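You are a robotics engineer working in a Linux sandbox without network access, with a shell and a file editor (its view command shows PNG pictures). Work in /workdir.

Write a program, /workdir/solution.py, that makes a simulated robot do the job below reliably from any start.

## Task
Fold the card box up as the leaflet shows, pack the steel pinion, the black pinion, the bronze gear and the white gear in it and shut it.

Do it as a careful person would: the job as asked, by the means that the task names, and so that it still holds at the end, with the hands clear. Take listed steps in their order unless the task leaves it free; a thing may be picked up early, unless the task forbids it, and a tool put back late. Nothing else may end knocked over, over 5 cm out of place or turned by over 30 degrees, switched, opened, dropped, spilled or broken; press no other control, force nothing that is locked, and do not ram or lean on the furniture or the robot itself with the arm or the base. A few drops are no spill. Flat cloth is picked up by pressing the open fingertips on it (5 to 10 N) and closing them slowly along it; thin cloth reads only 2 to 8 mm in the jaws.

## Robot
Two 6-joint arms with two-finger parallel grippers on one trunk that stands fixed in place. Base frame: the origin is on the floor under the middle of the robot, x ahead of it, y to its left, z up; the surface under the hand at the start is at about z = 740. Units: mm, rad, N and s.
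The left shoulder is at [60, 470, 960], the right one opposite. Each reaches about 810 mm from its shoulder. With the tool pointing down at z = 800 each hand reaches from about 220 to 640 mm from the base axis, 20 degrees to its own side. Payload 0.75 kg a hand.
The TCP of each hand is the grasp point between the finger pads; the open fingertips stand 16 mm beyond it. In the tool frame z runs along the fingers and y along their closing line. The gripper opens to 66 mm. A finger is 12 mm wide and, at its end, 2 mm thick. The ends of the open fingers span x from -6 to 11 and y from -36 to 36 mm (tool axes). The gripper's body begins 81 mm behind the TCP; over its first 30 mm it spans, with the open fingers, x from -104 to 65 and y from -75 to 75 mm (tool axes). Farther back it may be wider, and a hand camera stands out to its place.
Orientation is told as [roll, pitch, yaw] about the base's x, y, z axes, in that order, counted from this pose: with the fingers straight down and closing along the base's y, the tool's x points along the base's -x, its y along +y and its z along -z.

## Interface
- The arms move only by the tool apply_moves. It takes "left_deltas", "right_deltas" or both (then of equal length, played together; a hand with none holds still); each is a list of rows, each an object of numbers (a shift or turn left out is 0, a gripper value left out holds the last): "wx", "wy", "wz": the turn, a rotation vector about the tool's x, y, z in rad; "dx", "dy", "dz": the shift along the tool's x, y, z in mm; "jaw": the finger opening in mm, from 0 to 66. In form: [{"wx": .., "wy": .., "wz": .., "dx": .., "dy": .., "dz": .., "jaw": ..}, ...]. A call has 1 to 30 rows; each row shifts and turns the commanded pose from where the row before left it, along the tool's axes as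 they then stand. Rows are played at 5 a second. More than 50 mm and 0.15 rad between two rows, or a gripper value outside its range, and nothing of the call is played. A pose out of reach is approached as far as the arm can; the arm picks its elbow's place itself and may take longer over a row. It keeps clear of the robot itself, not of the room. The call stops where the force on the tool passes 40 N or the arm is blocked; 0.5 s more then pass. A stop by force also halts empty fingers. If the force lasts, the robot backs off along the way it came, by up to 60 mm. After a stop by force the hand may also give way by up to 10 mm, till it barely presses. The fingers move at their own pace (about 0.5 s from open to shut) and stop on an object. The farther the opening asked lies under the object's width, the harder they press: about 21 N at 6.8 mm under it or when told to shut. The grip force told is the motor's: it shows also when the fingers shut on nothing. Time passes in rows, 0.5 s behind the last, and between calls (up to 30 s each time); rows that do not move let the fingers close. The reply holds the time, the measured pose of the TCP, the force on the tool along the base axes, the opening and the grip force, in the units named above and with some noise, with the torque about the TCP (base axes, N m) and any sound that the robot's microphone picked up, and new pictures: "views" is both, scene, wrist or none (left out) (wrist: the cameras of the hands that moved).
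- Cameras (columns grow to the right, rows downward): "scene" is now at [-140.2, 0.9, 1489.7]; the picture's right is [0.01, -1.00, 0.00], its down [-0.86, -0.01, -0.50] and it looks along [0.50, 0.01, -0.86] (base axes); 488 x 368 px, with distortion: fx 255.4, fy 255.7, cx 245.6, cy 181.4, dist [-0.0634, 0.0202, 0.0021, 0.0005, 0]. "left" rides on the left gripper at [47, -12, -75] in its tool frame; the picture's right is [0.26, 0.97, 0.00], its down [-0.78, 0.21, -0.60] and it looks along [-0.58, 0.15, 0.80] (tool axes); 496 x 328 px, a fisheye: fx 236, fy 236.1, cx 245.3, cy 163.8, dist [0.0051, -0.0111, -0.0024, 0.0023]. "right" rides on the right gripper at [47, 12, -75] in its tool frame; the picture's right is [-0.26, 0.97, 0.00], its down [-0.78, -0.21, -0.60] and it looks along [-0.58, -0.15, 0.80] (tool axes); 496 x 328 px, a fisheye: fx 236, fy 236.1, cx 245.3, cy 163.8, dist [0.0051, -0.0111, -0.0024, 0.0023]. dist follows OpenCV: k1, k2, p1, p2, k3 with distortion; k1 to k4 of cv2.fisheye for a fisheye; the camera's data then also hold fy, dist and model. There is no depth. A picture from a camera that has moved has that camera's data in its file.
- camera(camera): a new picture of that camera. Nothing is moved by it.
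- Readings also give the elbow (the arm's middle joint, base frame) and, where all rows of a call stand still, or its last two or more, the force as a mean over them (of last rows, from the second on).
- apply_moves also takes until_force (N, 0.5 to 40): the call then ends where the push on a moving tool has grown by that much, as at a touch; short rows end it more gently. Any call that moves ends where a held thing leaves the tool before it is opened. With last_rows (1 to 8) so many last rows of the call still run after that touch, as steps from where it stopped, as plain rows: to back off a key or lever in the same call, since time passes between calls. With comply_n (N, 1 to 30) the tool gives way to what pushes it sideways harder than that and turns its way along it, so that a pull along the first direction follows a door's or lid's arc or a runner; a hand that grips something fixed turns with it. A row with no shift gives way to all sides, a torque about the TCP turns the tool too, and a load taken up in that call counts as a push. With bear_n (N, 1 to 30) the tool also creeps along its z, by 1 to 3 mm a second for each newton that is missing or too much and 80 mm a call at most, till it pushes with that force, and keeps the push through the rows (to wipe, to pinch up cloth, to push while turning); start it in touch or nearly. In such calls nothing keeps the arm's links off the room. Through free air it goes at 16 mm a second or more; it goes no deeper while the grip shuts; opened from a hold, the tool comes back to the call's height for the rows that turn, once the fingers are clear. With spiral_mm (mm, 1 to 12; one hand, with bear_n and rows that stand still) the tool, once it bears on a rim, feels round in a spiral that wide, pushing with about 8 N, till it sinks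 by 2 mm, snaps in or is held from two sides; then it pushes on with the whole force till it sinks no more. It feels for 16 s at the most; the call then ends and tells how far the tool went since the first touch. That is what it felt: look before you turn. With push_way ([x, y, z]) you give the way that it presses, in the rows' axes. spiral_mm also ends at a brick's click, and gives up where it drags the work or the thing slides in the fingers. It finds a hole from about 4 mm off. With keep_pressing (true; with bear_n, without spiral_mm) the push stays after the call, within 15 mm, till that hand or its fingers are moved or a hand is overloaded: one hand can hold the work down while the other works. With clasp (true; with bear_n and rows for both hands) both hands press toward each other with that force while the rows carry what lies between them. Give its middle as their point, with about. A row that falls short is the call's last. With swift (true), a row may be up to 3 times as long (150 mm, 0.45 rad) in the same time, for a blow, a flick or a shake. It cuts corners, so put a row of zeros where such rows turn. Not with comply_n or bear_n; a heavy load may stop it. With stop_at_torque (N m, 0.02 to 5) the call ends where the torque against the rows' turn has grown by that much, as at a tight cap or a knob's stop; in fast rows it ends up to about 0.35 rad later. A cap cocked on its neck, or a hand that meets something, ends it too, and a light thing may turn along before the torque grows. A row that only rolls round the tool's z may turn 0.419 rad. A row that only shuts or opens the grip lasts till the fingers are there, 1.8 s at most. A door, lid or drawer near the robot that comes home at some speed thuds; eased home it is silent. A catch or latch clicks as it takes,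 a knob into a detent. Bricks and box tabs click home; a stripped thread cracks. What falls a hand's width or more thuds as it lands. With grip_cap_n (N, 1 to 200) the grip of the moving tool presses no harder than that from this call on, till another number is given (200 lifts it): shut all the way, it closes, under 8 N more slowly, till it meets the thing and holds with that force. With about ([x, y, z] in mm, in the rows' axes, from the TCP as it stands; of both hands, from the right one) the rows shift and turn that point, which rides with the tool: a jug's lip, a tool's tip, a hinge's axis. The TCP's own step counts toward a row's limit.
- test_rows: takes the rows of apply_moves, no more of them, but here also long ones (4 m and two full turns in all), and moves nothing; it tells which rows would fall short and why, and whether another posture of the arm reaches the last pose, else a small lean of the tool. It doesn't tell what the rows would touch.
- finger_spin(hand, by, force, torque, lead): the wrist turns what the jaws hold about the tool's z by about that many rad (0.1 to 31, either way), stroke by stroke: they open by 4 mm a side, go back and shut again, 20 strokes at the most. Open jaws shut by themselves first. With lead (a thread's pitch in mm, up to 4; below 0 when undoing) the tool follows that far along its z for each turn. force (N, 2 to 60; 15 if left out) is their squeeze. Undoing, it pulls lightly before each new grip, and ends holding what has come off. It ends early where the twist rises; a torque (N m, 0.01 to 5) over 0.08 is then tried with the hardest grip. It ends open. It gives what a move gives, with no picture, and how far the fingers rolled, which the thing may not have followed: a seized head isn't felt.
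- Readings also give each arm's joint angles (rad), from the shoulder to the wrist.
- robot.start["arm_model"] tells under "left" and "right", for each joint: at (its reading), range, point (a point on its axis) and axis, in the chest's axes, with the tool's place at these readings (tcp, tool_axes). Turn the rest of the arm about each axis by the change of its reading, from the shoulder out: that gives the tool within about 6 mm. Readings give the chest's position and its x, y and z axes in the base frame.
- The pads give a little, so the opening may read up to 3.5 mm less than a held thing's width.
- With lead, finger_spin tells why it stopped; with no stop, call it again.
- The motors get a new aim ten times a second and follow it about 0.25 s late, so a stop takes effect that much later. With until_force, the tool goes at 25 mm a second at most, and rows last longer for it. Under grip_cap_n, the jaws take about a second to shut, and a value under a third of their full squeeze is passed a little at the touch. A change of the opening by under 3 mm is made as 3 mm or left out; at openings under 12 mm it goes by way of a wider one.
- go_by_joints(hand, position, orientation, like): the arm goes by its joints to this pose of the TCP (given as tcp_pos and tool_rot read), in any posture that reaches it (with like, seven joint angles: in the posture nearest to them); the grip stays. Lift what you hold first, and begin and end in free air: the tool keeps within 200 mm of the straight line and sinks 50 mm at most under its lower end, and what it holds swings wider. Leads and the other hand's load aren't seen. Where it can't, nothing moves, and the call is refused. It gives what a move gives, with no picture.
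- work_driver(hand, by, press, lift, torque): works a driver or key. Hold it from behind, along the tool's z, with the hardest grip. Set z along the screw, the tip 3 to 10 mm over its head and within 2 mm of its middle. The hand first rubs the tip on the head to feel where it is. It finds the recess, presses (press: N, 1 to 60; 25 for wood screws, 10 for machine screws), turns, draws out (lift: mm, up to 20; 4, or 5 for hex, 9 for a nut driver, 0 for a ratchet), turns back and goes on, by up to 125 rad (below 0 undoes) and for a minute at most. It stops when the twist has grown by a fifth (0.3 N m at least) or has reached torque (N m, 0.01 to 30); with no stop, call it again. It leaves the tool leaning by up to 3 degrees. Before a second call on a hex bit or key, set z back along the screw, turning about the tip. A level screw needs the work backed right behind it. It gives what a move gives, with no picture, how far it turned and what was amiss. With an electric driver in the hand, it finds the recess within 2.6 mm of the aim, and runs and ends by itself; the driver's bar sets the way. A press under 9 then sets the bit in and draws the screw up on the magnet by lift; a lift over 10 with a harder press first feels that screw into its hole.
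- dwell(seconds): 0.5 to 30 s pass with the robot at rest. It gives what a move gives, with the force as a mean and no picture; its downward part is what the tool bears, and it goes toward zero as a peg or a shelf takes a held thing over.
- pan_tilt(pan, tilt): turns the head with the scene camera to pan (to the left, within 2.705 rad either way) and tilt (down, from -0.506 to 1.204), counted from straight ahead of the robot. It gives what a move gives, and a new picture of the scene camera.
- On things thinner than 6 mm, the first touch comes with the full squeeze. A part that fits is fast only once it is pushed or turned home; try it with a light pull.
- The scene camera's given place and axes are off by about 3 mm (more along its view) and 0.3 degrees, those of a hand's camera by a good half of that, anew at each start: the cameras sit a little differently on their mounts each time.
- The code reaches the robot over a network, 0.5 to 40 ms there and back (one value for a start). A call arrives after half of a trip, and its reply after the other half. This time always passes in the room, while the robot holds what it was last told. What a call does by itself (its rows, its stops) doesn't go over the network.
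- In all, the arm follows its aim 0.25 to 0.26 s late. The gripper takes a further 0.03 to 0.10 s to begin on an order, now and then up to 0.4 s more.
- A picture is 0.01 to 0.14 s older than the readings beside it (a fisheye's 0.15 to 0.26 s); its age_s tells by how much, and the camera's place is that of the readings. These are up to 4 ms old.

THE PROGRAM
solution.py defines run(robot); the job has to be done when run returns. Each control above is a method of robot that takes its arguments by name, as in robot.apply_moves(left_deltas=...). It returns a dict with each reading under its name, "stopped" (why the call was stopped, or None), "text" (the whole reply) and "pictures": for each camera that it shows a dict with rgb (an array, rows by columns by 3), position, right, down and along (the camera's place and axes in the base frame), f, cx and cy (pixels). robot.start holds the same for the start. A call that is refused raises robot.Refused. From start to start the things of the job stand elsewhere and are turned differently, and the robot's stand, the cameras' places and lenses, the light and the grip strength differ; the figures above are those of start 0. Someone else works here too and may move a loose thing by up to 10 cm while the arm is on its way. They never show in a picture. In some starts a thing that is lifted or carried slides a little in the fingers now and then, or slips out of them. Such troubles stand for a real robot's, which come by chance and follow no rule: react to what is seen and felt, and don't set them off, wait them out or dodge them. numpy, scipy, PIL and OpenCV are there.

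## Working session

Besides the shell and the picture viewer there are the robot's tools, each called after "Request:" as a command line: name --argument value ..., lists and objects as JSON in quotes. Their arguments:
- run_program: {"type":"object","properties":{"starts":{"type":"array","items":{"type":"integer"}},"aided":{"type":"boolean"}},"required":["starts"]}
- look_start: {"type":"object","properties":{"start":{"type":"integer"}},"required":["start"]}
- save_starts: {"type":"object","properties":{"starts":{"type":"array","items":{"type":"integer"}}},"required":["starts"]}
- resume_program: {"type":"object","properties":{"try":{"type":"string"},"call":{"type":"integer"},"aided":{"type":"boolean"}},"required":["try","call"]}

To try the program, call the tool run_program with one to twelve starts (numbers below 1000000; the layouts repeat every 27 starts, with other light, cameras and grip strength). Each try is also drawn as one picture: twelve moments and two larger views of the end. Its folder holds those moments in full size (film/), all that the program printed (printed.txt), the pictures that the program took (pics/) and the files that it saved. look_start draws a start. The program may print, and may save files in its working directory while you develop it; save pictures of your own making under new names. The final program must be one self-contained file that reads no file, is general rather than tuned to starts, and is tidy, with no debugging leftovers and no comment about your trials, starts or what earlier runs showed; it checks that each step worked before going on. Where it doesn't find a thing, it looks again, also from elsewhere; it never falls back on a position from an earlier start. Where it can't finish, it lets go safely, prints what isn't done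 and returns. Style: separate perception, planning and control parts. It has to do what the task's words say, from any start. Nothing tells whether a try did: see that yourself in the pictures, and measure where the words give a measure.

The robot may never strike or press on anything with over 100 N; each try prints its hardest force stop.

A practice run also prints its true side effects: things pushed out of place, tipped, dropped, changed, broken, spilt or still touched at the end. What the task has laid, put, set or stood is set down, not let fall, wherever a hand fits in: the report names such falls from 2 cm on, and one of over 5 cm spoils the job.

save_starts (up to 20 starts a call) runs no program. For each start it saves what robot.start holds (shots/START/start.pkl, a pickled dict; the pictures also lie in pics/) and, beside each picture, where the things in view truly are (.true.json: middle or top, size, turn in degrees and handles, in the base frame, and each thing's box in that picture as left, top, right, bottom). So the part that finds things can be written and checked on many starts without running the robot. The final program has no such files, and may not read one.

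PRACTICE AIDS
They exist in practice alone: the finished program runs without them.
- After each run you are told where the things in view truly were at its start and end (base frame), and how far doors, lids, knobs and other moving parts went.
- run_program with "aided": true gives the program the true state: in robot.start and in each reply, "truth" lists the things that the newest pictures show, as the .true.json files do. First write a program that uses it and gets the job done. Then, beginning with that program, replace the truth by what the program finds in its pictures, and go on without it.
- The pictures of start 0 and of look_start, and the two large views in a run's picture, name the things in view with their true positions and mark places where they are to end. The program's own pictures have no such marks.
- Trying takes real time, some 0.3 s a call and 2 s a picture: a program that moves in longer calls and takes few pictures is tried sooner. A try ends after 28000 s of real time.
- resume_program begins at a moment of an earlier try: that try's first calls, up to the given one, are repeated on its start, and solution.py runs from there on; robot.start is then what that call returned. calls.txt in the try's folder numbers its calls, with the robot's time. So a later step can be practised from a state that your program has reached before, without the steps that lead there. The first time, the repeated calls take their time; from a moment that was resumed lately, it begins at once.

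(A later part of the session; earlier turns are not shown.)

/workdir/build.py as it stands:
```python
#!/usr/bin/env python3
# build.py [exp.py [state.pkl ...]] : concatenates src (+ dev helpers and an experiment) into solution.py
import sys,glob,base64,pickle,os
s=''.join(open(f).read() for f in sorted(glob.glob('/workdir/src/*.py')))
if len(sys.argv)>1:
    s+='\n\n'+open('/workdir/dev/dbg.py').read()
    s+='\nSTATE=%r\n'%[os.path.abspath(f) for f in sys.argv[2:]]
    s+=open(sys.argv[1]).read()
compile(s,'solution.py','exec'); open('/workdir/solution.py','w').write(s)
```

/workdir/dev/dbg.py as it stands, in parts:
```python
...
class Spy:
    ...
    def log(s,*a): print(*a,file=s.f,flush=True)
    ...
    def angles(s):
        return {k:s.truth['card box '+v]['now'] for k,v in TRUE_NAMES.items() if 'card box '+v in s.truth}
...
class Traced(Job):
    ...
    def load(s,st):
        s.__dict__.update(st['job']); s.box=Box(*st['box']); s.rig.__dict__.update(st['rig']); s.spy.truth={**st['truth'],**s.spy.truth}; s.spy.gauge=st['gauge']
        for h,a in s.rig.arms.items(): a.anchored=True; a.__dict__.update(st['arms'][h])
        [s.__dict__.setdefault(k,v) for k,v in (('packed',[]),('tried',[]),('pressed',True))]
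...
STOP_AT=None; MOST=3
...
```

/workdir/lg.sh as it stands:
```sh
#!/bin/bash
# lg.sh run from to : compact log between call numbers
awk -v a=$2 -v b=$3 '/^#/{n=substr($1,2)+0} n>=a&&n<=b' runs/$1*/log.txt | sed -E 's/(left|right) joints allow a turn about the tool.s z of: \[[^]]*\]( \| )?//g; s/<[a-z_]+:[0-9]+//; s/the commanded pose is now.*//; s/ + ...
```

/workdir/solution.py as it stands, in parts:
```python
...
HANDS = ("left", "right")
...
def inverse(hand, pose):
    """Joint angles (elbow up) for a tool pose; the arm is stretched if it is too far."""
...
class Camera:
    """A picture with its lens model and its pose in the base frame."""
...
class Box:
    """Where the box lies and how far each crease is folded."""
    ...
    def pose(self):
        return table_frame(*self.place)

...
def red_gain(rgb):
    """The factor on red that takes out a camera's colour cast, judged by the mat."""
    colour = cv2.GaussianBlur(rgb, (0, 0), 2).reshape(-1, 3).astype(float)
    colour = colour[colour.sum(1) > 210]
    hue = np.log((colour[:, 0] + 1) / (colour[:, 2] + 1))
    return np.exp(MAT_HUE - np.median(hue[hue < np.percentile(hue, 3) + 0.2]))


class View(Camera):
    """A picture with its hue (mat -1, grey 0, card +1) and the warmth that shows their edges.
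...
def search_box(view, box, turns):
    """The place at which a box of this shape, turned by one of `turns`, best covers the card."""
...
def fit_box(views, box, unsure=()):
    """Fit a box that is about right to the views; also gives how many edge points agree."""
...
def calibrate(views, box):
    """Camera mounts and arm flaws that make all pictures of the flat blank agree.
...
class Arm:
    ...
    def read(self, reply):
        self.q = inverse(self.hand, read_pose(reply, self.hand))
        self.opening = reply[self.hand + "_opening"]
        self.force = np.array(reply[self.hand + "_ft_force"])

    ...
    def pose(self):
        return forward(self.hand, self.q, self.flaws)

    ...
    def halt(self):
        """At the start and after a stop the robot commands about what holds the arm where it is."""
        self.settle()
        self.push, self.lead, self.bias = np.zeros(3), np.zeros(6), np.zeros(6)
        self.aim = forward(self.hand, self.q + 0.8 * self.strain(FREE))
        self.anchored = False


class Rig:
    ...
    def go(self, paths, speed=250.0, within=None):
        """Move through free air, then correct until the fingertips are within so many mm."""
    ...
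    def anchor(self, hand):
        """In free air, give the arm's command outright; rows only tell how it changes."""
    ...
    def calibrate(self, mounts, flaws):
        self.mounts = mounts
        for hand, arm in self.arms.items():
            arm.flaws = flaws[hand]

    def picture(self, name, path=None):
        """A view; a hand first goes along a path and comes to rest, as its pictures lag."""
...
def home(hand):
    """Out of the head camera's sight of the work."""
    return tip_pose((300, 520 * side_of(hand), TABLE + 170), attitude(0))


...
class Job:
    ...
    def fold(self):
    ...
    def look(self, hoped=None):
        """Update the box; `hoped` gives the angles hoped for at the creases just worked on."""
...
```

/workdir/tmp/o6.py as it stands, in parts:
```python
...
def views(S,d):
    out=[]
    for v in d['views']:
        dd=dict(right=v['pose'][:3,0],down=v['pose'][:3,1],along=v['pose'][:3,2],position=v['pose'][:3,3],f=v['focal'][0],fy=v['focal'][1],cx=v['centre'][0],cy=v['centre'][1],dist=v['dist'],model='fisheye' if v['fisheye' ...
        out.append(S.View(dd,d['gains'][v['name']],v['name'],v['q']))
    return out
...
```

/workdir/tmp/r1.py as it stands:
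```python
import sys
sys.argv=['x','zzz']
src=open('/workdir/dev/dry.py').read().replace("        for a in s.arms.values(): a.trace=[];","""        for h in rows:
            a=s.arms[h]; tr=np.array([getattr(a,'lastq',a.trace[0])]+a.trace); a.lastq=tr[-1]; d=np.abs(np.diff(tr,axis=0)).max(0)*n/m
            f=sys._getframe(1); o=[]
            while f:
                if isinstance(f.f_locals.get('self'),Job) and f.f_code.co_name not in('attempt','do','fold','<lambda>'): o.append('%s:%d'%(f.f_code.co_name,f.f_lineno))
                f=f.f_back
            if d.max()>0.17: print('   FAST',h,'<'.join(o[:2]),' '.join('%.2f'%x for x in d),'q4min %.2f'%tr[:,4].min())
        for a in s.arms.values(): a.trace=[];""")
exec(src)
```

View /workdir/tmp/m1.png

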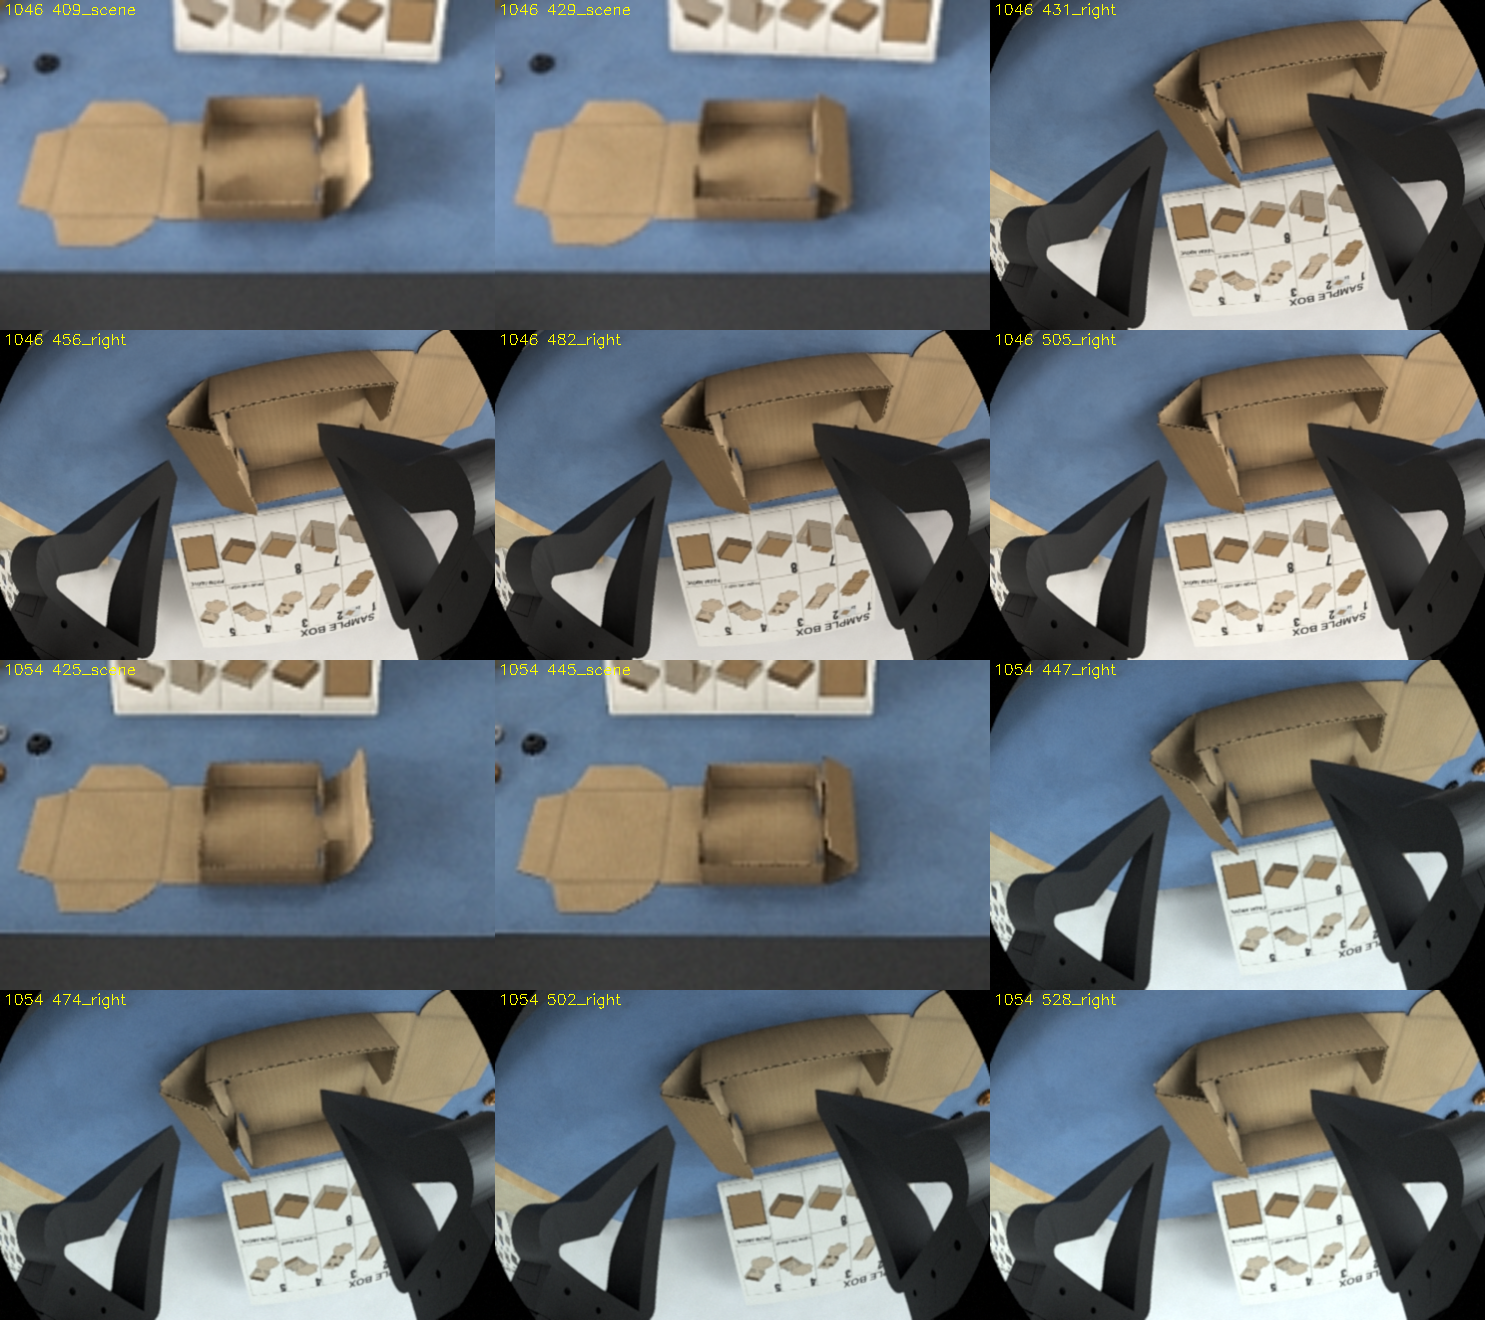

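```bash
cd /workdir; ls -t dev | head -12; ls -t tmp | head -20; ls runs | grep -E '^0(79|80|81)'; for f in $(ls -t dev/*.py | head -5); do echo "## $f"; [ $f != dev/dbg.py ] && [ $f != dev/dry.py ] && cat $f; done; cat tmp/off.py
```

```text
dbg.py
inject4.py
dry.py
l3.py
l2.py
l1.py
lock.py
inject3.py
e20.py
inject2.py
inject.py
once.py
m1.png
v1.py
packrec.pkl
m2.png
fin.py
e5.py
e4.py
e3.py
pk.py
e2.py
lane.py
leaflets.pkl
lf3.py
lf2.py
lf.py
e1.py
lockstat.py
strip.py
r9.py
o7.py
079_start1033
080_start1033
081_start1033
## dev/dbg.py
## dev/inject4.py
# a weak first pull on the inner wall
MOST=5
FULL=PULL; FIRST=[True]
def draw_in_(job):
    global PULL
    if FIRST[0]:
        FIRST[0]=False; k=(0.45,0.55,0.65,0.75)[int(abs(job.box.place[0])*1000)%4]; job.spy.log('INJECT weak pull',k); print('weak',k)
        PULL=[(y,l,f*k,u) for y,l,f,u in FULL]
    try: Job.draw_in(job)
    finally: PULL=FULL
Traced.draw_in=draw_in_
## dev/dry.py
## dev/l3.py
STOP_AT='folding the far wing'; MOST=6
def reanchor(job):
    for h,a in job.rig.arms.items():
        a.read(job.rig.robot.start); a.halt(); job.rig.anchor(h)
    job.rig.go({h:[home(h)] for h in HANDS})
def script(job):
    reanchor(job); job.rig.clicks=0
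    job.look({"front":90,"rim":90,"inner":90}); job.fold()
## dev/l2.py
def reanchor(job):
    for h,a in job.rig.arms.items():
        a.read(job.rig.robot.start); a.halt(); job.rig.anchor(h)
    job.rig.go({h:[home(h)] for h in HANDS})
def tell(job): job.spy.log('      ',{k:v for k,v in job.spy.angles().items() if k in('front','rim','inner')})
def press(job,y,lean,forces=(12,18,24),side=0):
    rig,box,rotation=job.rig,job.box,attitude(-90,-5,lean)
    job.spy.log('PRESS',y,lean,side)
    rig.go({"right": [at(box, (0, y, z), rotation, jaw=20) for z in (90, 66)]}, within=2)
    rig.touch({"right": [at(box, (0, y, 60), rotation)]}); tell(job)
    for force in forces:
        rig.play({"right": [Step(push=-force * EZ+side*EY)]}, 40, rest=2); tell(job)
    rig.play({"right":[Step(push=FREE)]},rest=2); rig.arms['right'].resync(); tell(job)
    rig.go({"right":[at(box,(0,y,75),rotation)]}); tell(job)
def script(job):
    reanchor(job)
    job.look({"front":90,"rim":90,"inner":90}); tell(job)
    rig,box=job.rig,job.box
    rig.go({"right": [at(box, (0, -78, 100), attitude(-90,-5,-3), jaw=20)]})
    for y,lean in ((-78,-3),(-76,-3),(-74,-3),(-76,-10)):
        press(job,y,lean)
        if rig.clicks>=4: break
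    job.let_go(); job.look({"front":90,"rim":90,"inner":90}); tell(job)
import sys,json,cv2,numpy as np,glob,os
sys.path.insert(0,'/workdir')
import importlib.util
def load(path='/workdir/solution.py'):
    sp=importlib.util.spec_from_file_location('S',path); S=importlib.util.module_from_spec(sp); sp.loader.exec_module(S); return S
def data(f):
    d=json.load(open(f[:-4]+'.json')); d['rgb']=cv2.imread(f)[...,::-1].copy(); return d
```

```bash
cd /workdir; cat src/b_perception.py | sed -n 1,260p; cat runs/084_start1054/pics/008_left.json; ./lg.sh 078_start1016 355 412
```

```text
# ----------------------------------------------------------------------------
# Perception: the card's outline against the blue mat
# ----------------------------------------------------------------------------
MAT_HUE = -0.43  # log(red / blue) of the mat once grey is neutral; the card has the opposite
# How far the head camera's mount and an arm's build (see forward) usually are from nominal.
MOUNT = vec(2, 2, 3, 0.004, 0.004, 0.004)
FLAWS = vec(0.03, 0.015, 0.015, 0.06, 0.03, 0.06, 4, 4, 3, 0.007, 0.007, 1.5, 1.5, 1.2, 1.5)


def border_samples(step=5.0):
    """Points round both faces of each panel of the flat blank: (face number, point, outward normal)."""
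    faces, points, normals = [], [], []
    for face, ((*_, outline), height) in enumerate(product(PANELS.values(), (0, CARD))):
        corners = np.c_[np.array(outline, float), np.full(len(outline), height)]
        ends = np.roll(corners, -1, 0)
        winding = np.sign(np.cross(corners, ends)[:, 2].sum())
        for a, b in zip(corners, ends):
            count = int(np.ceil(np.linalg.norm(b - a) / step))
            for share in np.arange(count) / count:
                faces.append(face)
                points.append(a + share * (b - a))
                normals.append(np.cross(unit(b - a), EZ) * winding * (share > 0))
    return np.array(faces), np.array(points), np.array(normals)


FACE, BORDER, OUTWARD = border_samples()
ROUGH = ~OUTWARD.any(1) | (np.arange(len(FACE)) % 10 == 0)  # the corners and a few points between


def placed(box, chosen=ROUGH):
    """Chosen points of the border in the base frame, and the axes of their panels."""
    frames = (box.pose @ np.array(list(box.panel_frames().values())))[FACE[chosen] // 2]
    return np.einsum("nij,nj->ni", frames[:, :3, :3], BORDER[chosen]) + frames[:, :3, 3], frames[:, :3, :3]


def paint(shape, pixels, chosen=ROUGH):
    """Mask of the panels whose borders lie at these pixels."""
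    mask = np.zeros(shape, np.uint8)
    starts = np.flatnonzero(np.diff(FACE[chosen])) + 1
    for corners in np.split(np.round(pixels * 8).astype(np.int32), starts):
        cv2.fillPoly(mask, [corners], 1, shift=3)
    return mask


def sample(image, pixels):
    return map_coordinates(image, [pixels[..., 1], pixels[..., 0]], order=1, cval=0)


def red_gain(rgb):
    """The factor on red that takes out a camera's colour cast, judged by the mat."""
    colour = cv2.GaussianBlur(rgb, (0, 0), 2).reshape(-1, 3).astype(float)
    colour = colour[colour.sum(1) > 210]
    hue = np.log((colour[:, 0] + 1) / (colour[:, 2] + 1))
    return np.exp(MAT_HUE - np.median(hue[hue < np.percentile(hue, 3) + 0.2]))


class View(Camera):
    """A picture with its hue (mat -1, grey 0, card +1) and the warmth that shows their edges.

    `given` is the camera's nominal pose; for a hand's camera it is relative to the tool, and
    `q` holds that arm's joint readings.
    """

    def __init__(self, data, gain, name, q=None):
        super().__init__(data)
        self.name, self.q = name, q
        self.given = self.pose if q is None else np.linalg.inv(forward(name, q)) @ self.pose
        self.colour = cv2.GaussianBlur(self.rgb.astype(np.float32), (0, 0), 0.6) * np.float32([gain, 1, 1])
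        red, blue = self.colour[..., 0], self.colour[..., 2]
        self.hue = np.log((red + 6) / (blue + 6)) / -MAT_HUE
        self.warmth = red - blue
        self.kind = np.sign(self.hue) * (np.abs(self.hue) > 0.5)

    def pose_for(self, mounts, flaws):
        carrier = forward(self.name, self.q, flaws[self.name]) if self.name in HANDS else np.eye(4)
        return carrier @ self.given @ mounts[self.name]

    def table_grid(self, low, high, cell, height=0):
        """A grid of (x, y) over the table, and where the picture shows it."""
        grid = np.dstack(np.mgrid[low[0]:high[0]:cell, low[1]:high[1]:cell])
        return grid, self.project(np.dstack([grid, np.full(grid.shape[:2], TABLE + height)]))

    def silhouette(self, box):
        return paint(self.hue.shape, self.project(placed(box)[0]))

    def mismatch(self, box):
        """The area (mm2) that shows mat where the box should be, less that which shows card there."""
        pixel = np.linalg.norm(self.pose[:3, 3] - box.pose[:3, 3]) / self.focal[0]
        return -cv2.sumElems(self.kind * self.silhouette(box))[0] * pixel ** 2

    def single_out(self, box):
        """Disregard what has the card's colour but does not join the box, such as the leaflet."""
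        patches = cv2.connectedComponents(np.uint8(self.kind > 0))[1]
        self.kind[(patches > 0) & ~np.isin(patches, patches[self.silhouette(box) > 0])] = 0

    def outline(self, box, pose):
        """The border points that lie on the box's expected outline, their pixels and its normals."""
        points, axes = placed(box, ...)
        outward = np.einsum("nij,nj->ni", axes, OUTWARD)
        away = outward + axes[:, :, 2] * np.sign(BORDER[:, 2:] - CARD / 2)
        pixels = self.project(points, pose)
        along = self.project(points + np.cross(outward, axes[:, :, 2]), pose) - pixels
        normal = np.c_[-along[:, 1], along[:, 0]] / (np.linalg.norm(along, axis=1)[:, None] + 1e-9)
        normal *= np.sign(((self.project(points + away, pose) - pixels) * normal).sum(1))[:, None]
        fine = paint(tuple(5 * n for n in self.hue.shape), 5 * pixels, ...)

        def covered(offset):
            return map_coordinates(fine, 5 * (pixels + offset * normal).T[::-1], order=0) > 0

        keep = OUTWARD.any(1) & covered(-2.5) & ~np.any([covered(d) for d in (0.35, 1, 2.5, 5)], 0)
        return np.flatnonzero(keep), pixels[keep], normal[keep]

    def edges(self, box, pose, reach):
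        """Look across the box's expected outline, so many pixels each way, for the true one."""
        keep, pixels, normal = self.outline(box, pose)
        span = np.arange(-reach - 3, reach + 3.1, 0.5)
        lines = pixels[:, None] + span[:, None] * normal[:, None]
        hue, warmth = sample(self.hue, lines), sample(self.warmth, lines)
        drop = np.where((hue[:, :-12] > 0.5) & (hue[:, 12:] < -0.5), warmth[:, 4:-8] - warmth[:, 8:-4], 0)
        best = (drop * (1 - 0.5 * np.abs(span[6:-6]) / reach)).argmax(1)
        rows = np.arange(len(keep))
        found = drop[rows, best] > 10
        window = warmth[rows[:, None], best[:, None] + np.arange(13)][found]
        share = np.clip((window - window[:, -1:]) / (window[:, :1] - window[:, -1:]), -0.2, 1.2)
        offset = span[best[found]] + share.sum(1) / 2 - 0.25
        return Edges(self, keep[found], pixels[found] + offset[:, None] * normal[found], normal[found])


class Edges:
    """Points of the border, and the lines in a picture on which they were found."""

    def __init__(self, view, chosen, pixels, normals):
        self.view, self.chosen, self.pixels, self.normals = view, chosen, pixels, normals

    def misses(self, box, pose):
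        seen = self.view.project(placed(box, self.chosen)[0], pose)
        return ((seen - self.pixels) * self.normals).sum(1)


def adjust(views, model, spread, reaches):
    """Fit model(values) = [(box, camera pose) for each view] to the outline in the views.

    `spread` tells how large the values may be. Gives the values and, for each view, how many
    edge points agree with them.
    """
    scaled = np.zeros(len(spread))
    for reach in reaches:
        found = [view.edges(*state, reach) for view, state in zip(views, model(scaled * spread))]

        def misses(x):
            return [edges.misses(*state) for edges, state in zip(found, model(x * spread))]

        error = np.concatenate(misses(scaled))
        slope = np.array([np.concatenate(misses(scaled + 1e-3 * e)) - error
                          for e in np.eye(len(spread))]).T / 1e-3
        step = np.zeros(len(spread))
        for _ in range(6):
            weight = 1 / (1 + ((error + slope @ step) / max(0.6, reach / 6)) ** 2)
            normal = slope.T @ (slope * weight[:, None]) + np.eye(len(spread))
            step = -np.linalg.solve(normal, slope.T @ (weight * error) + scaled)
        scaled = scaled + step
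    agree = [int((np.abs(error) < 1).sum()) for error in misses(scaled)]
    return scaled * spread, agree


def search_box(view, box, turns):
    """The place at which a box of this shape, turned by one of `turns`, best covers the card."""
    cell, corner = 4.0, vec(-250, -850)
    grid, pixels = view.table_grid(corner, (950, 850), cell)
    ground = sample(view.kind, pixels)
    ground[grid[..., 0] < 50] = 0
    eye, half, best = view.pose[:3, 3], 95, (-np.inf, None)
    for yaw in box.place[2] + np.radians(turns):
        points = placed(Box((*box.place[:2], yaw), box.angles))[0]
        shadow = eye + (points - eye) * (TABLE - eye[2]) / (points[:, 2:] - eye[2])
        inside = paint((2 * half + 1,) * 2, (shadow[:, 1::-1] - box.place[1::-1]) / cell + half)
        pattern = 2.0 * inside - cv2.dilate(inside, np.ones((9, 9)))
        scores = cv2.matchTemplate(ground, pattern.astype(np.float32), cv2.TM_CCORR)
        cells = np.unravel_index(scores.argmax(), scores.shape)
        if scores.max() > best[0]:
            best = scores.max(), (*((np.array(cells) + half) * cell + corner), yaw)
    return Box(best[1], box.angles)


def search_creases(views, box, ranges, likely):
    """Try creases through their ranges, alone and with the next panel keeping its direction.
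    Where the outline tells nothing, they get their likely angles."""
    def cost(trial):
        change = sum(abs(trial.angles[name] - likely[name]) for name in ranges)
        return sum(view.mismatch(trial) for view in views) + 3 * change

    pairs = [(name, None) for name in ranges] + [(PANELS[name][0], name) for name in ranges]
    for name, child in 2 * [pair for pair in pairs if pair[0] in ranges]:
        trials = [box]
        for angle in (*np.arange(*ranges[name], 4), likely[name]):
            angles = {name: angle}
            if child:
                angles[child] = np.clip(box.angles[child] + box.angles[name] - angle, *ranges[child])
            trials.append(box.folded(angles))
        box = min(trials, key=cost)
    return box


def fit_box(views, box, unsure=()):
    """Fit a box that is about right to the views; also gives how many edge points agree."""
    def changed(values):
        bends = {name: box.angles[name] + bend for name, bend in zip(names, values[3:])}
        return Box(box.place + values[:3], box.angles).folded(bends)

    names = [name for name, angle in box.angles.items() if abs(angle) > 3 or name in unsure]
    spread = np.r_[10, 10, 0.05, [6 if name in unsure else 2 for name in names]]
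    values, agree = adjust(views, lambda x: [(changed(x), view.pose) for view in views],
                           spread, (8, 5, 3, 2))
    return changed(values), agree[0]


def find_box(views, before, hoped):
    """The box after work on some creases: they got to the hoped-for angles, sprang back or stayed."""
    def candidate(angles, bonus):
        box = search_box(views[0], before.folded(angles), range(-24, 25, 3))
        likely = box.angles
        box = search_box(views[0], search_creases(views[:1], box, ranges, likely), (-1.5, 0, 1.5))
        place = fit_box(views[:1], box, hoped)[0].place
        box = search_creases(views, Box(place, box.angles), ranges, likely)
        return sum(view.mismatch(box) for view in views) - bonus, box

    ranges = {name: (min(before.angles[name] - 4, angle - 20, angle / 2),
                     max(before.angles[name] + 4, angle + 20)) for name, angle in hoped.items()}
    found = [candidate(hoped, 600)]
    if hoped:
        found += [candidate({name: 0.55 * angle for name, angle in hoped.items()}, 250), candidate({}, 0)]
    return fit_box(views, min(found, key=lambda result: result[0])[1], hoped)


def is_there(view, box):
    """Whether a picture, in which the arms may hide much, shows hardly any mat where the box should be."""
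    kinds = view.kind[cv2.erode(view.silhouette(box), np.ones((5, 5))) > 0]
    return (kinds < 0).sum() < 40 + 0.04 * (kinds > 0).sum()


def nudge(values):
    """A small shift (mm) and turn (rad) as a pose."""
    return frame(turn(values[3:]), values[:3])


def calibrate(views, box):
    """Camera mounts and arm flaws that make all pictures of the flat blank agree.

    Gives the box, {camera: mount error}, {hand: flaws} and each view's agreeing edge points.
    """
    def unpack(values):
        shift, mounts, flaws = np.split(values, (3, 21))
        return (Box(box.place + shift), dict(zip(CAMERAS, map(nudge, mounts.reshape(3, 6)))),
                dict(zip(HANDS, flaws.reshape(2, -1))))

    def model(values):
        blank, mounts, flaws = unpack(values)
        return [(blank, view.pose_for(mounts, flaws)) for view in views]
{"position": [264.3, 107.4, 1003.7], "right": [-0.2429, 0.9654, 0.0955], "down": [0.932, 0.2049, 0.2988], "along": [0.2689, 0.1616, -0.9495], "f": 236.0, "cx": 245.3, "cy": 163.8, "fy": 236.1, "dist": [0.0051, -0.0111, -0.0024, 0.0023], "model": "fisheye", "age_s": 0.251}#355 peek:1221 pic left
#356 peek:1222  L(-78,483,169) e(-2,1,-1) F(0,1,4) j66
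   LOOK (378,39,0.5) err(-0.1,0.3,0.3) fS=89 fB=88 fF=84[-3] nS=90 nB=87 nF=87[+5]
== 356 t655 raising the front wall
#357 approach:1249  L(-2,61,110) e(-2,1,-0) F(-7,7,2) j0
#359 hold:1271  L(-2,22,15) e(-2,1,-1) F(-1,3,4) j0
#360 hold:1272  L(-4,23,5) e(-3,2,-2) F(-1,2,10) j0
#361 hold:1273  L(-4,23,5) e(0,0,-0) F(2,-1,10) j0
#362 set_down:1471  R(-13,-170,16) e(-5,-3,-7) F(-7,-5,3) j66
#363 set_down:1471  R(-4,-166,23) e(4,1,1) F(-1,0,-6) j66
#364 set_down:1471  R(-8,-168,22) e(0,-1,-0) F(7,8,-7) j66
#365 set_down:1472  R(-9,-169,10) e(-1,-2,-3) F(1,0,12) j66
#366 pry:1490  L(-3,17,6) e(0,0,0) F(-6,12,10) j0 box(378,32,0,0)
#367 pry:1493  L(-3,18,5) e(0,0,-0) F(1,8,23) j0 R(-9,-162,10) e(1,0,1) F(2,-12,1) j66
#368 pry:1495  R(-10,-163,11) e(1,0,-1) F(0,-13,-6) j66
#369 pry:1495  R(-9,-163,13) e(0,-1,-2) F(2,-13,-7) j66
#370 pry:1495  R(-10,-163,16) e(0,-1,-3) F(0,-15,-7) j66 Fr=3
#371 pry:1495  R(-9,-162,19) e(0,-1,-3) F(-1,-16,-6) j66 Rim=2 In=2
#372 pry:1495  R(-9,-162,22) e(0,-1,-2) F(1,-14,-6) j66 Rim=4 In=3
#373 pry:1495  R(-9,-162,24) e(1,-2,-2) F(-1,-15,-6) j66
#374 pry:1495  R(-9,-161,26) e(1,-2,-2) F(-1,-15,-4) j66 Rim=6 In=6
#375 pry:1495  R(-9,-159,30) e(1,-1,-1) F(-2,-15,-4) j66 Fr=-0 Rim=11 In=11
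#376 pry:1495  R(-9,-159,32) e(1,-1,0) F(-1,-15,-3) j66 Rim=12 In=12
#377 pry:1495  R(-9,-157,35) e(1,-1,0) F(-2,-15,-3) j66
#378 pry:1495  R(-9,-156,36) e(1,-1,0) F(-2,-17,-2) j66 Rim=14 In=15
#379 pry:1495  R(-9,-155,38) e(1,-1,0) F(0,-15,-1) j66 In=17
#380 pry:1495  R(-10,-152,41) e(0,2,1) F(2,-10,-2) j66 In=24
#381 pry:1495  R(-11,-147,43) e(-1,5,1) F(-1,-9,-2) j66 Fr=2 In=30
#382 pry:1501  L(-3,17,5) e(0,1,-0) F(2,8,25) j0 R(-11,-146,44) e(-1,6,2) F(6,-4,2) j66 In=32
#383 pry:1501 dwell L(-3,17,5) e(0,1,-0) F(2,7,24) j0 R(-11,-145,44) e(-2,7,2) F(5,-4,2) j66
#384 pry:1505  L(-4,17,5) e(0,1,-0) F(-2,2,20) j0 R(-13,-162,43) e(-1,0,-1) F(10,9,-4) j66 Fr=-0 Rim=1 In=16
#385 set_down:1471  R(-13,-172,22) e(-2,0,-4) F(-1,-1,3) j66
#386 set_down:1471  R(-12,-171,25) e(-1,0,-1) F(1,2,-7) j66
#387 set_down:1472  R(-12,-173,12) e(-1,-2,-4) F(2,3,4) j66
#388 raise_front:1603  R(-4,-186,17) e(-1,-1,-2) F(2,2,4) j40
#389 raise_front:1605  R(-3,-142,47) e(0,-3,-5) F(-1,-3,-7) j40 Fr=14 Rim=8 In=26
#390 raise_front:1607  R(-1,-40,93) e(1,-5,-1) F(-10,-14,1) j40 Fr=90 Rim=14 In=32 nS=87 fF=90 nF=90
#391 raise_front:1608  L(-4,17,5) e(0,0,-0) F(4,-4,21) j0 R(-2,-40,94) e(1,-5,-1) F(-5,-8,0) j40
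#392 raise_front:1608 dwell L(-3,17,5) e(0,0,-0) F(3,-2,21) j0 R(-1,-40,95) e(1,-5,0) F(-2,-6,0) j40
#393 raise_front:1609  R(-3,-108,133) e(-1,0,-2) F(-1,-1,-6) j40 Fr=50 Rim=1 In=17 fF=87 nF=87
#394 let_go:1283  R(-3,-108,133) e(0,0,-2) F(2,0,-7) j40
#395 let_go:1285  R(-86,-552,172) e(0,0,2) F(8,-1,0) j66
#396 let_go:1283  L(-2,16,7) e(2,-2,1) F(1,0,-4) j0
#397 let_go:1285  L(-78,488,172) e(-2,0,2) F(10,1,1) j66
   LOOK (379,34,0.6) err(0.5,1.4,0.4) Fr=48 Rim=12[+11?] In=9[-8] fS=90 fB=88 fF=84[-3?] nS=90[+3?] nB=87 nF=87
== 398 t722 locking the front wall
#399 approach:1249  L(-1,62,109) e(-1,1,-1) F(-7,7,2) j0
#401 hold:1271  L(-2,21,14) e(-2,0,-2) F(2,-3,3) j0
#402 hold:1272  L(-3,22,6) e(-3,0,-1) F(-2,1,12) j0
#403 hold:1273  L(-4,22,6) e(0,0,0) F(2,-2,22) j0
#404 roll_front:1621  R(0,-181,38) e(0,-2,-2) F(-7,-5,4) j66
#405 roll_front:1630  L(-4,22,5) e(0,0,-0) F(3,5,24) j0 R(-1,-77,9) e(-1,-1,-3) F(-8,-9,5) j66 Fr=90 Rim=98 In=47 fS=90 nS=90 fF=90 nF=90
#406 roll_front:1633  L(-4,24,5) e(-1,2,-0) F(6,-4,25) j0 R(0,-98,10) e(-1,0,-3) F(-10,-12,3) j66 Rim=81 In=98 heard: click, click
#407 roll_front:1634  R(0,-80,105) e(0,-1,-3) F(9,10,-3) j66
#408 lock_front:1645  R(-1,-77,62) e(-1,-1,-4) F(2,2,3) j20
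#409 lock_front:1645  R(-2,-76,61) e(-2,-1,-5) F(10,12,-2) j20
#410 lock_front:1645  R(0,-75,68) e(0,1,2) F(0,-1,-6) j20
#411 lock_front:1646  R(1,-77,59) e(1,-1,-1) F(-8,-9,6) j20
#412 lock_front:1648  R(1,-77,59) e(0,0,-0) F(-7,-7,12) j19
```

```bash
cd /workdir; cat > dev/re.py <<'E'
# go on from a moment of a final-build try: calibration is rebuilt from its saved pictures
import glob
def saved(f):
    d=json.load(open(f[:-4]+'.json')); d['rgb']=cv2.imread(f)[...,::-1].copy(); return d
def rebuild(job,angles,place):
    rig=job.rig; t=rig.robot.start['t']
    run=[d for d in glob.glob('/workdir/runs/'+FROM) if any(abs(float(l.split()[1])-t)<0.06 and l.split()[2]=='camera' for l in open(d+'/calls.txt'))][0]
    cache='/workdir/dev/cal_%s.pkl'%os.path.basename(run)
    if os.path.exists(cache): mounts,flaws,rig.gains=pickle.load(open(cache,'rb'))
    else:
        given={h:rig.picture(h).given for h in HANDS}; rig.gains={}
        fs=sorted(glob.glob(run+'/pics/*.png'))[3:]; first=[i for i,f in enumerate(fs) if 'left' in f][0]; views=[]
        for f in fs[first-1:first+20]:
            name=f[:-4].split('_')[-1]; d=saved(f); rig.gains.setdefault(name,red_gain(d['rgb']))
            views.append(View(d,rig.gains[name],name,inverse(name,Camera(d).pose@np.linalg.inv(given[name])) if name in HANDS else None))
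        box,agree=fit_box(views[:1],search_box(views[0],Box((350,0,0)),range(-72,73,4)))
        box,mounts,flaws,agree=calibrate(views,box)
        pickle.dump((mounts,flaws,rig.gains),open('cal.pkl','wb'))
    rig.calibrate(mounts,flaws); job.spy.log(run,{h:np.round(f[:6]*1000) for h,f in flaws.items()},{h:f[6:] for h,f in flaws.items()})
    for h,a in rig.arms.items(): a.read(rig.robot.start); a.halt(); rig.anchor(h)
    rig.go({h:[home(h)] for h in HANDS})
    job.box=Box(place,angles)
WALLED={'near side':90,'far side':90,'near front ear':87,'far front ear':86,'near back ear':87,'far back ear':87}
E
cat dev/re.py > dev/r1.py; cat >> dev/r1.py <<'E'
FROM='084_start10[45][46]'; STOP_AT='raising the back wall'; MOST=2
def script(job):
    rebuild(job,WALLED,(378,35,0))
    job.look({"front": 45, "rim": 8, "inner": 8}); job.spy.log(job.spy.angles()); job.fold()
E
./build.py dev/r1.py; sed -n '360,376p' runs/084_start1046/calls.txt | tr '\n' ';'; grep -c . runs/084_start1046/calls.txt; grep ' 705.9 ' runs/084_start1046/calls.txt; python3 -c "
import importlib.util
sp=importlib.util.spec_from_file_location('S','solution.py'); S=importlib.util.module_from_spec(sp); sp.loader.exec_module(S)"
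```

```text
360 656.3 s apply_moves;361 658.6 s apply_moves;362 661.5 s apply_moves;363 663.8 s apply_moves;364 664.5 s apply_moves;365 670.0 s dwell;366 671.8 s apply_moves;367 672.9 s apply_moves;368 677.3 s apply_moves;369 678.6 s apply_moves;370 683.2 s apply_moves;371 683.2 s camera;372 688.5 s apply_moves;373 688.5 s camera;374 690.0 s apply_moves;375 691.1 s apply_moves;376 692.2 s apply_moves;515
```

Request:
resume_program --try "084_start1054" --call 388 --aided true

```text
start 1054: the program ran to its end; ended at 706 s after 0 calls; force stops 0; side effects: none; picture: runs/085_start1054/film.png
truly, at the start (base frame, mm): card box middle [321.0, 70.0, 741.0], turned 18.0 degrees; steel pinion middle [481.0, 185.0, 749.0], turned -8.0 degrees; card box inside top [321.0, 72.0, 743.0], turned 18.0 degrees; black pinion middle [557.0, 154.0, 749.0], turned 122.0 degrees; bronze gear middle [533.0, 44.0, 749.0], turned -7.0 degrees; white gear middle [500.0, -116.0, 749.0], turned 119.0 degrees; card box inner wall middle [372.0, -90.0, 741.0], turned to -0.0 degrees (shut 90.0, open 0.0); card box wall top middle [363.0, -62.0, 741.0], turned to -0.0 degrees (shut 90.0, open 0.0); card box front wall middle [354.0, -33.0, 741.0], turned to -0.0 degrees (shut 90.0, open 0.0); card box left front ear middle [251.0, -65.0, 741.0], turned to -0.0 degrees (shut 90.0, open 0.0); card box right back ear middle [392.0, 205.0, 741.0], turned to 0.0 degrees (shut 90.0, open 0.0); card box back wall middle [288.0, 173.0, 741.0], turned to -0.0 degrees (shut 90.0, open 0.0); card box right front ear middle [457.0, 0.0, 741.0], turned to -0.0 degrees (shut 90.0, open 0.0); card box right side middle [424.0, 103.0, 741.0], turned to -0.0 degrees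 (shut 90.0, open 0.0); card box right lid wing middle [349.0, 304.0, 741.0], turned to 0.0 degrees (shut 90.0, open 0.0); card box left side middle [218.0, 37.0, 741.0], turned to -0.0 degrees (shut 90.0, open 0.0)
truly, at the end (base frame, mm): card box middle [376.0, 29.0, 741.0], turned 0.0 degrees; steel pinion middle [556.0, 457.0, 749.0], turned -8.0 degrees; card box inside top [376.0, 31.0, 743.0], turned 0.0 degrees; black pinion middle [537.0, 383.0, 749.0], turned 131.0 degrees; bronze gear middle [477.0, 443.0, 749.0], turned -7.0 degrees; white gear middle [558.0, -466.0, 749.0], turned 118.0 degrees; card box lid flap middle [374.0, 339.0, 742.0], turned to 0.2 degrees (shut 90.0, open 0.0); card box left lid wing middle [277.0, 243.0, 742.0], turned to 0.3 degrees (shut 90.0, open 0.0); card box lid middle [375.0, 241.0, 741.0], turned to 0.0 degrees (shut 90.0, open 0.0); card box right lid wing middle [472.0, 245.0, 742.0], turned to 0.2 degrees (shut 90.0, open 0.0); card box back wall middle [375.0, 138.0, 741.0], turned to -0.0 degrees (shut 90.0, open 0.0); card box left back ear middle [320.0, 109.0, 771.0], turned to 86.7 degrees (shut 90.0, open 0.0); card box inner wall middle [377.0, -97.0, 813.0], turned to 23.0 degrees (shut 90.0, open 0.0)
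truly, parts that move: card box inner wall turns from 90 (shut) to 0 (open) degrees: -0 at the start, -0 to 43.6 on the way, 23 at the end; card box wall top turns from 90 (shut) to 0 (open) degrees: -0 at the start, -0.2 to 14.3 on the way, 1.4 at the end; card box front wall turns from 90 (shut) to 0 (open) degrees: -0 at the start, -0.2 to 90.5 on the way, 50.2 at the end; card box left front ear turns from 90 (shut) to 0 (open) degrees: -0 at the start, -63.4 to 147.4 on the way, 86.7 at the end; card box right back ear turns from 90 (shut) to 0 (open) degrees: 0 at the start, -56.6 to 145.8 on the way, 85.6 at the end; card box back wall turns from 90 (shut) to 0 (open) degrees: -0 at the start, -0.1 to 0.2 on the way, -0 at the end; card box right front ear turns from 90 (shut) to 0 (open) degrees: -0 at the start, -56.6 to 147.1 on the way, 86.7 at the end; card box right side turns from 90 (shut) to 0 (open) degrees: -0 at the start, -0 to 154.4 on the way, 88.7 at the end
 File "solution.py", line 1970, in script
    rebuild(job,WALLED,(378,35,0))
    ~~~~~~~
  File "solution.py", line 1951, in rebuild
    run=[d for d in glob.glob('/workdir/runs/'+FROM) if any(abs(float(l.split()[1])-t)<0.06 and l.split()[2]=='camera' for l in open(d+'/calls.txt'))][0]
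        ~~~~~~~~~~~~~~~~~~~~~~~~~~~~~~~~~~~~~~~~~~~~~~~~~~~~~~~~~~~~~~~~~~~~~~~~~~~~~~~~~~~~~~~~~~~~~~~~~~~~~~~~~~~~~~~~~~~~~~~~~~~~~~~~~~~~~~~~~~~~~~
IndexError: list index out of range

no end state AttributeError("'NoneType' object has no attribute 'place'")
calls 0 pics 0 t 706 real 0 {}
```

```bash
cd /workdir; sed -i "s/abs(float(l.split()\[1\])-t)<0.06 and l.split()\[2\]=='camera' for l in open(d+'\/calls.txt'))\]\[0\]/abs(float(l.split()[1])-t)<0.6 and l.split()[3]=='camera' for l in open(d+'\/calls.txt') if len(l.split())>3)][0]/" dev/re.py; grep -n "run=" dev/re.py; cat > tmp/prystat.py <<'E'
import glob,re,sys
for d in sorted(sum((glob.glob('/workdir/runs/'+p) for p in sys.argv[1:]),[])):
    try: L=open(d+'/log.txt').read().split('\n')
    except: continue
    st={}; mx=0; mr=0; out=[]; on=None; n=0; tries=0
    for l in L:
        for kk,v in re.findall(r'\b(Fr|Rim|In|fS|nS|fF|nF)=(-?\d+)',l if l.startswith('#') else ''): st[kk]=int(v)
        if l.startswith('=='):
            if 'raising the front' in l: on='r'; tries+=1
            elif 'locking' in l and on=='r': on='l'; out.append('tries %d pry%d max %d/%d rest %d/%d/%d'%(tries,n,mr,mx,st['Fr'],st.get('Rim',0),st['In'])); k=0
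            elif on=='l': on=None
        if on=='r' and l.startswith('#'):
            mx=max(mx,st.get('In',0)); mr=max(mr,st.get('Rim',0)); n+=' pry:' in l
        if on=='l' and 'roll_front' in l and ' L(' in l and k==0: k=1; out.append('-> %d/%d/%d'%(st['Fr'],st['Rim'],st['In']))
    if out: print(d.split('/')[-1],' '.join(out))
E
python3 tmp/prystat.py '06[5-9]_*' '07*' '08*' | sort -t/ -k2 -n | awk '{print $1,$3,$4,$6,$8,$10}' | column -c 200
```

```text
7:    run=[d for d in glob.glob('/workdir/runs/'+FROM) if any(abs(float(l.split()[1])-t)<0.6 and l.split()[3]=='camera' for l in open(d+'/calls.txt') if len(l.split())>3)][0]bash: column: command not found
```

```bash
cd /workdir; python3 tmp/prystat.py '06[5-9]_*' '07*' '08*' | awk '{sub("_start","_",$1); print $6,$8,$10,$4,"t"$3,$1}' | sort -t/ -k2 -n | paste - - -
```

```text
31/16 50/15/6 50/15/6 pry18 t1 069_335	21/22 50/9/10 50/9/10 pry19 t1 066_22	27/22 51/13/9 51/13/9 pry21 t1 066_229
21/23 50/9/10 50/9/10 pry20 t1 067_229	24/24 50/11/11 50/11/11 pry20 t1 072_1003	20/25 50/8/12 50/8/12 pry19 t1 070_348
15/28 50/5/13 50/5/13 pry19 t1 067_41	16/28 50/6/13 50/6/13 pry19 t1 066_19	22/28 50/10/13 50/10/13 pry20 t1 065_229
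15/29 50/1/14 50/1/14 pry20 t1 072_1010	18/29 50/6/13 50/6/13 pry20 t1 065_0	24/29 50/10/14 50/10/14 pry19 t1 069_340
14/30 50/1/14 50/1/14 pry22 t1 066_8	16/30 50/6/14 50/6/14 pry20 t1 066_21	16/30 50/6/15 50/6/15 pry19 t1 065_314
16/30 50/6/15 50/6/15 pry19 t1 072_1002	17/30 50/6/15 50/6/15 pry19 t1 076_1016	18/30 50/7/15 90/98/45 pry20 t1 082_1033
19/30 50/8/14 50/8/14 pry20 t1 065_172	14/31 50/1/15 50/1/15 pry18 t1 067_22	14/31 50/1/15 50/1/15 pry19 t1 069_336
15/31 50/1/14 50/1/14 pry19 t1 070_347	15/31 50/1/17 50/1/17 pry18 t1 069_342	16/31 50/5/15 50/5/15 pry18 t1 067_47
13/32 50/1/15 50/1/15 pry19 t1 066_286	14/32 50/1/15 50/1/15 pry18 t1 070_345	14/32 50/1/17 50/1/17 pry19 t1 078_1016
15/32 50/1/16 50/1/16 pry19 t1 069_337	15/32 50/1/16 50/1/16 pry21 t1 070_340	15/32 51/1/15 51/1/15 pry18 t1 065_58
17/32 50/6/16 50/6/16 pry19 t1 069_63	20/32 50/8/15 50/8/15 pry19 t1 069_338	14/33 50/1/16 50/1/16 pry19 t1 065_201
15/33 50/1/16 50/1/16 pry19 t1 070_341	15/33 50/1/16 50/1/16 pry19 t1 076_1007	15/33 50/1/17 50/1/17 pry19 t1 065_144
15/33 50/1/17 50/1/17 pry19 t1 067_172	15/33 50/5/16 50/5/16 pry19 t1 066_23	18/33 50/7/16 50/7/16 pry19 t1 065_87
14/34 50/1/17 90/98/43 pry17 t1 082_1019	14/34 50/1/17 90/98/46 pry19 t1 082_1016	15/34 50/1/17 50/1/17 pry19 t1 069_341
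15/34 50/4/17 90/98/46 pry19 t1 082_1006	17/34 50/5/17 50/5/17 pry19 t1 076_1019	17/34 50/6/17 50/6/17 pry20 t1 078_1033
20/34 50/8/16 50/8/16 pry19 t1 069_343	13/35 50/1/18 50/1/18 pry20 t1 070_346	14/35 50/1/17 50/1/17 pry18 t1 069_344
14/35 50/1/17 50/1/17 pry19 t1 066_25	14/35 50/1/17 90/98/44 pry19 t1 082_1001	15/35 50/1/18 50/1/18 pry19 t1 067_77
15/35 50/1/18 50/1/18 pry20 t1 067_8	14/36 50/1/19 50/1/19 pry19 t1 065_29	14/36 50/1/19 50/1/19 pry20 t1 072_1005
15/36 50/1/18 50/1/18 pry20 t1 076_30	15/36 50/1/19 50/1/19 pry19 t1 067_51	15/36 50/1/19 50/1/19 pry20 t1 066_18
17/36 50/6/18 50/6/18 pry21 t1 067_32	13/37 50/1/20 50/1/20 pry20 t1 065_115	14/37 50/1/18 50/1/18 pry20 t1 067_30
14/37 50/1/19 50/1/19 pry20 t1 066_26	15/37 50/1/19 50/1/19 pry19 t1 065_286	15/37 50/1/19 50/1/19 pry21 t1 066_115
13/38 50/1/20 90/97/44 pry19 t1 082_1017	14/38 50/1/19 50/1/19 pry19 t1 065_258	15/38 50/1/20 50/1/20 pry19 t1 067_55
15/38 50/1/20 50/1/20 pry19 t1 067_63	15/38 50/1/20 50/1/20 pry21 t1 069_345	14/39 50/1/21 50/1/21 pry20 t1 069_339
14/40 50/1/20 90/97/47 pry19 t1 082_1007	14/40 50/1/21 90/97/48 pry21 t1 082_1010	13/41 50/1/21 50/1/21 pry20 t1 066_11
```

```bash
cd /workdir; cat dev/re.py > dev/r1.py; cat >> dev/r1.py <<'E'
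FROM='084_start10[45][46]'; STOP_AT='raising the back wall'; MOST=2
def script(job):
    rebuild(job,WALLED,(378,35,0))
    job.look({"front": 45, "rim": 8, "inner": 8}); job.spy.log(job.spy.angles()); job.fold()
E
./build.py dev/r1.py; python3 - <<'E'
import glob
for t in (705.9,683.2):
    print([d for d in glob.glob('/workdir/runs/084_start10[45][46]') if any(abs(float(l.split()[1])-t)<0.6 and l.split()[3]=='camera' for l in open(d+'/calls.txt') if len(l.split())>3)])
E
```

```text
['/workdir/runs/084_start1054']
['/workdir/runs/084_start1046']
```

Request:
resume_program --try "084_start1054" --call 388 --aided true

```text
start 1054: the program ran to its end; ended at 770 s after 31 calls; force stops 0; side effects: none; picture: runs/086_start1054/film.png
truly, at the start (base frame, mm): card box middle [321.0, 70.0, 741.0], turned 18.0 degrees; steel pinion middle [481.0, 185.0, 749.0], turned -8.0 degrees; card box inside top [321.0, 72.0, 743.0], turned 18.0 degrees; black pinion middle [557.0, 154.0, 749.0], turned 122.0 degrees; bronze gear middle [533.0, 44.0, 749.0], turned -7.0 degrees; white gear middle [500.0, -116.0, 749.0], turned 119.0 degrees; card box inner wall middle [372.0, -90.0, 741.0], turned to -0.0 degrees (shut 90.0, open 0.0); card box wall top middle [363.0, -62.0, 741.0], turned to -0.0 degrees (shut 90.0, open 0.0); card box front wall middle [354.0, -33.0, 741.0], turned to -0.0 degrees (shut 90.0, open 0.0); card box left front ear middle [251.0, -65.0, 741.0], turned to -0.0 degrees (shut 90.0, open 0.0); card box right back ear middle [392.0, 205.0, 741.0], turned to 0.0 degrees (shut 90.0, open 0.0); card box back wall middle [288.0, 173.0, 741.0], turned to -0.0 degrees (shut 90.0, open 0.0); card box right front ear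 middle [457.0, 0.0, 741.0], turned to -0.0 degrees (shut 90.0, open 0.0); card box right side middle [424.0, 103.0, 741.0], turned to -0.0 degrees (shut 90.0, open 0.0); card box right lid wing middle [349.0, 304.0, 741.0], turned to 0.0 degrees (shut 90.0, open 0.0); card box left side middle [218.0, 37.0, 741.0], turned to -0.0 degrees (shut 90.0, open 0.0)
truly, at the end (base frame, mm): card box middle [377.0, 29.0, 741.0], turned 0.0 degrees; steel pinion middle [556.0, 457.0, 749.0], turned -8.0 degrees; card box inside top [377.0, 31.0, 743.0], turned 0.0 degrees; black pinion middle [537.0, 383.0, 749.0], turned 131.0 degrees; bronze gear middle [477.0, 443.0, 749.0], turned -7.0 degrees; white gear middle [558.0, -466.0, 749.0], turned 118.0 degrees; card box lid flap middle [374.0, 339.0, 742.0], turned to 0.2 degrees (shut 90.0, open 0.0); card box left lid wing middle [278.0, 243.0, 742.0], turned to 0.3 degrees (shut 90.0, open 0.0); card box lid middle [375.0, 240.0, 742.0], turned to -0.0 degrees (shut 90.0, open 0.0); card box right lid wing middle [472.0, 244.0, 742.0], turned to 0.2 degrees (shut 90.0, open 0.0); card box back wall middle [376.0, 137.0, 742.0], turned to 0.0 degrees (shut 90.0, open 0.0); card box left back ear middle [324.0, 108.0, 768.0], turned to 86.7 degrees (shut 90.0, open 0.0)
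truly, parts that move: card box inner wall turns from 90 (shut) to 0 (open) degrees: -0 at the start, -0 to 99.9 on the way, 86.8 at the end; card box wall top turns from 90 (shut) to 0 (open) degrees: -0 at the start, -0 to 96.9 on the way, 92.4 at the end; card box front wall turns from 90 (shut) to 0 (open) degrees: -0 at the start, -0 to 89.9 on the way, 89.5 at the end; card box left front ear turns from 90 (shut) to 0 (open) degrees: -0 at the start, -0 to -0 on the way, -0 at the end; card box right back ear turns from 90 (shut) to 0 (open) degrees: 0 at the start, 0 to 85.6 on the way, 85.5 at the end; card box back wall turns from 90 (shut) to 0 (open) degrees: -0 at the start, -0 to 0.2 on the way, 0 at the end; card box right front ear turns from 90 (shut) to 0 (open) degrees: -0 at the start, -0 to 89.6 on the way, 89.6 at the end; card box right side turns from 90 (shut) to 0 (open) degrees: -0 at the start, -0 to 90 on the way, 89.9 at the end
stopped at raising the back wall
calls 31 pics 6 t 770 real 79 {}
```

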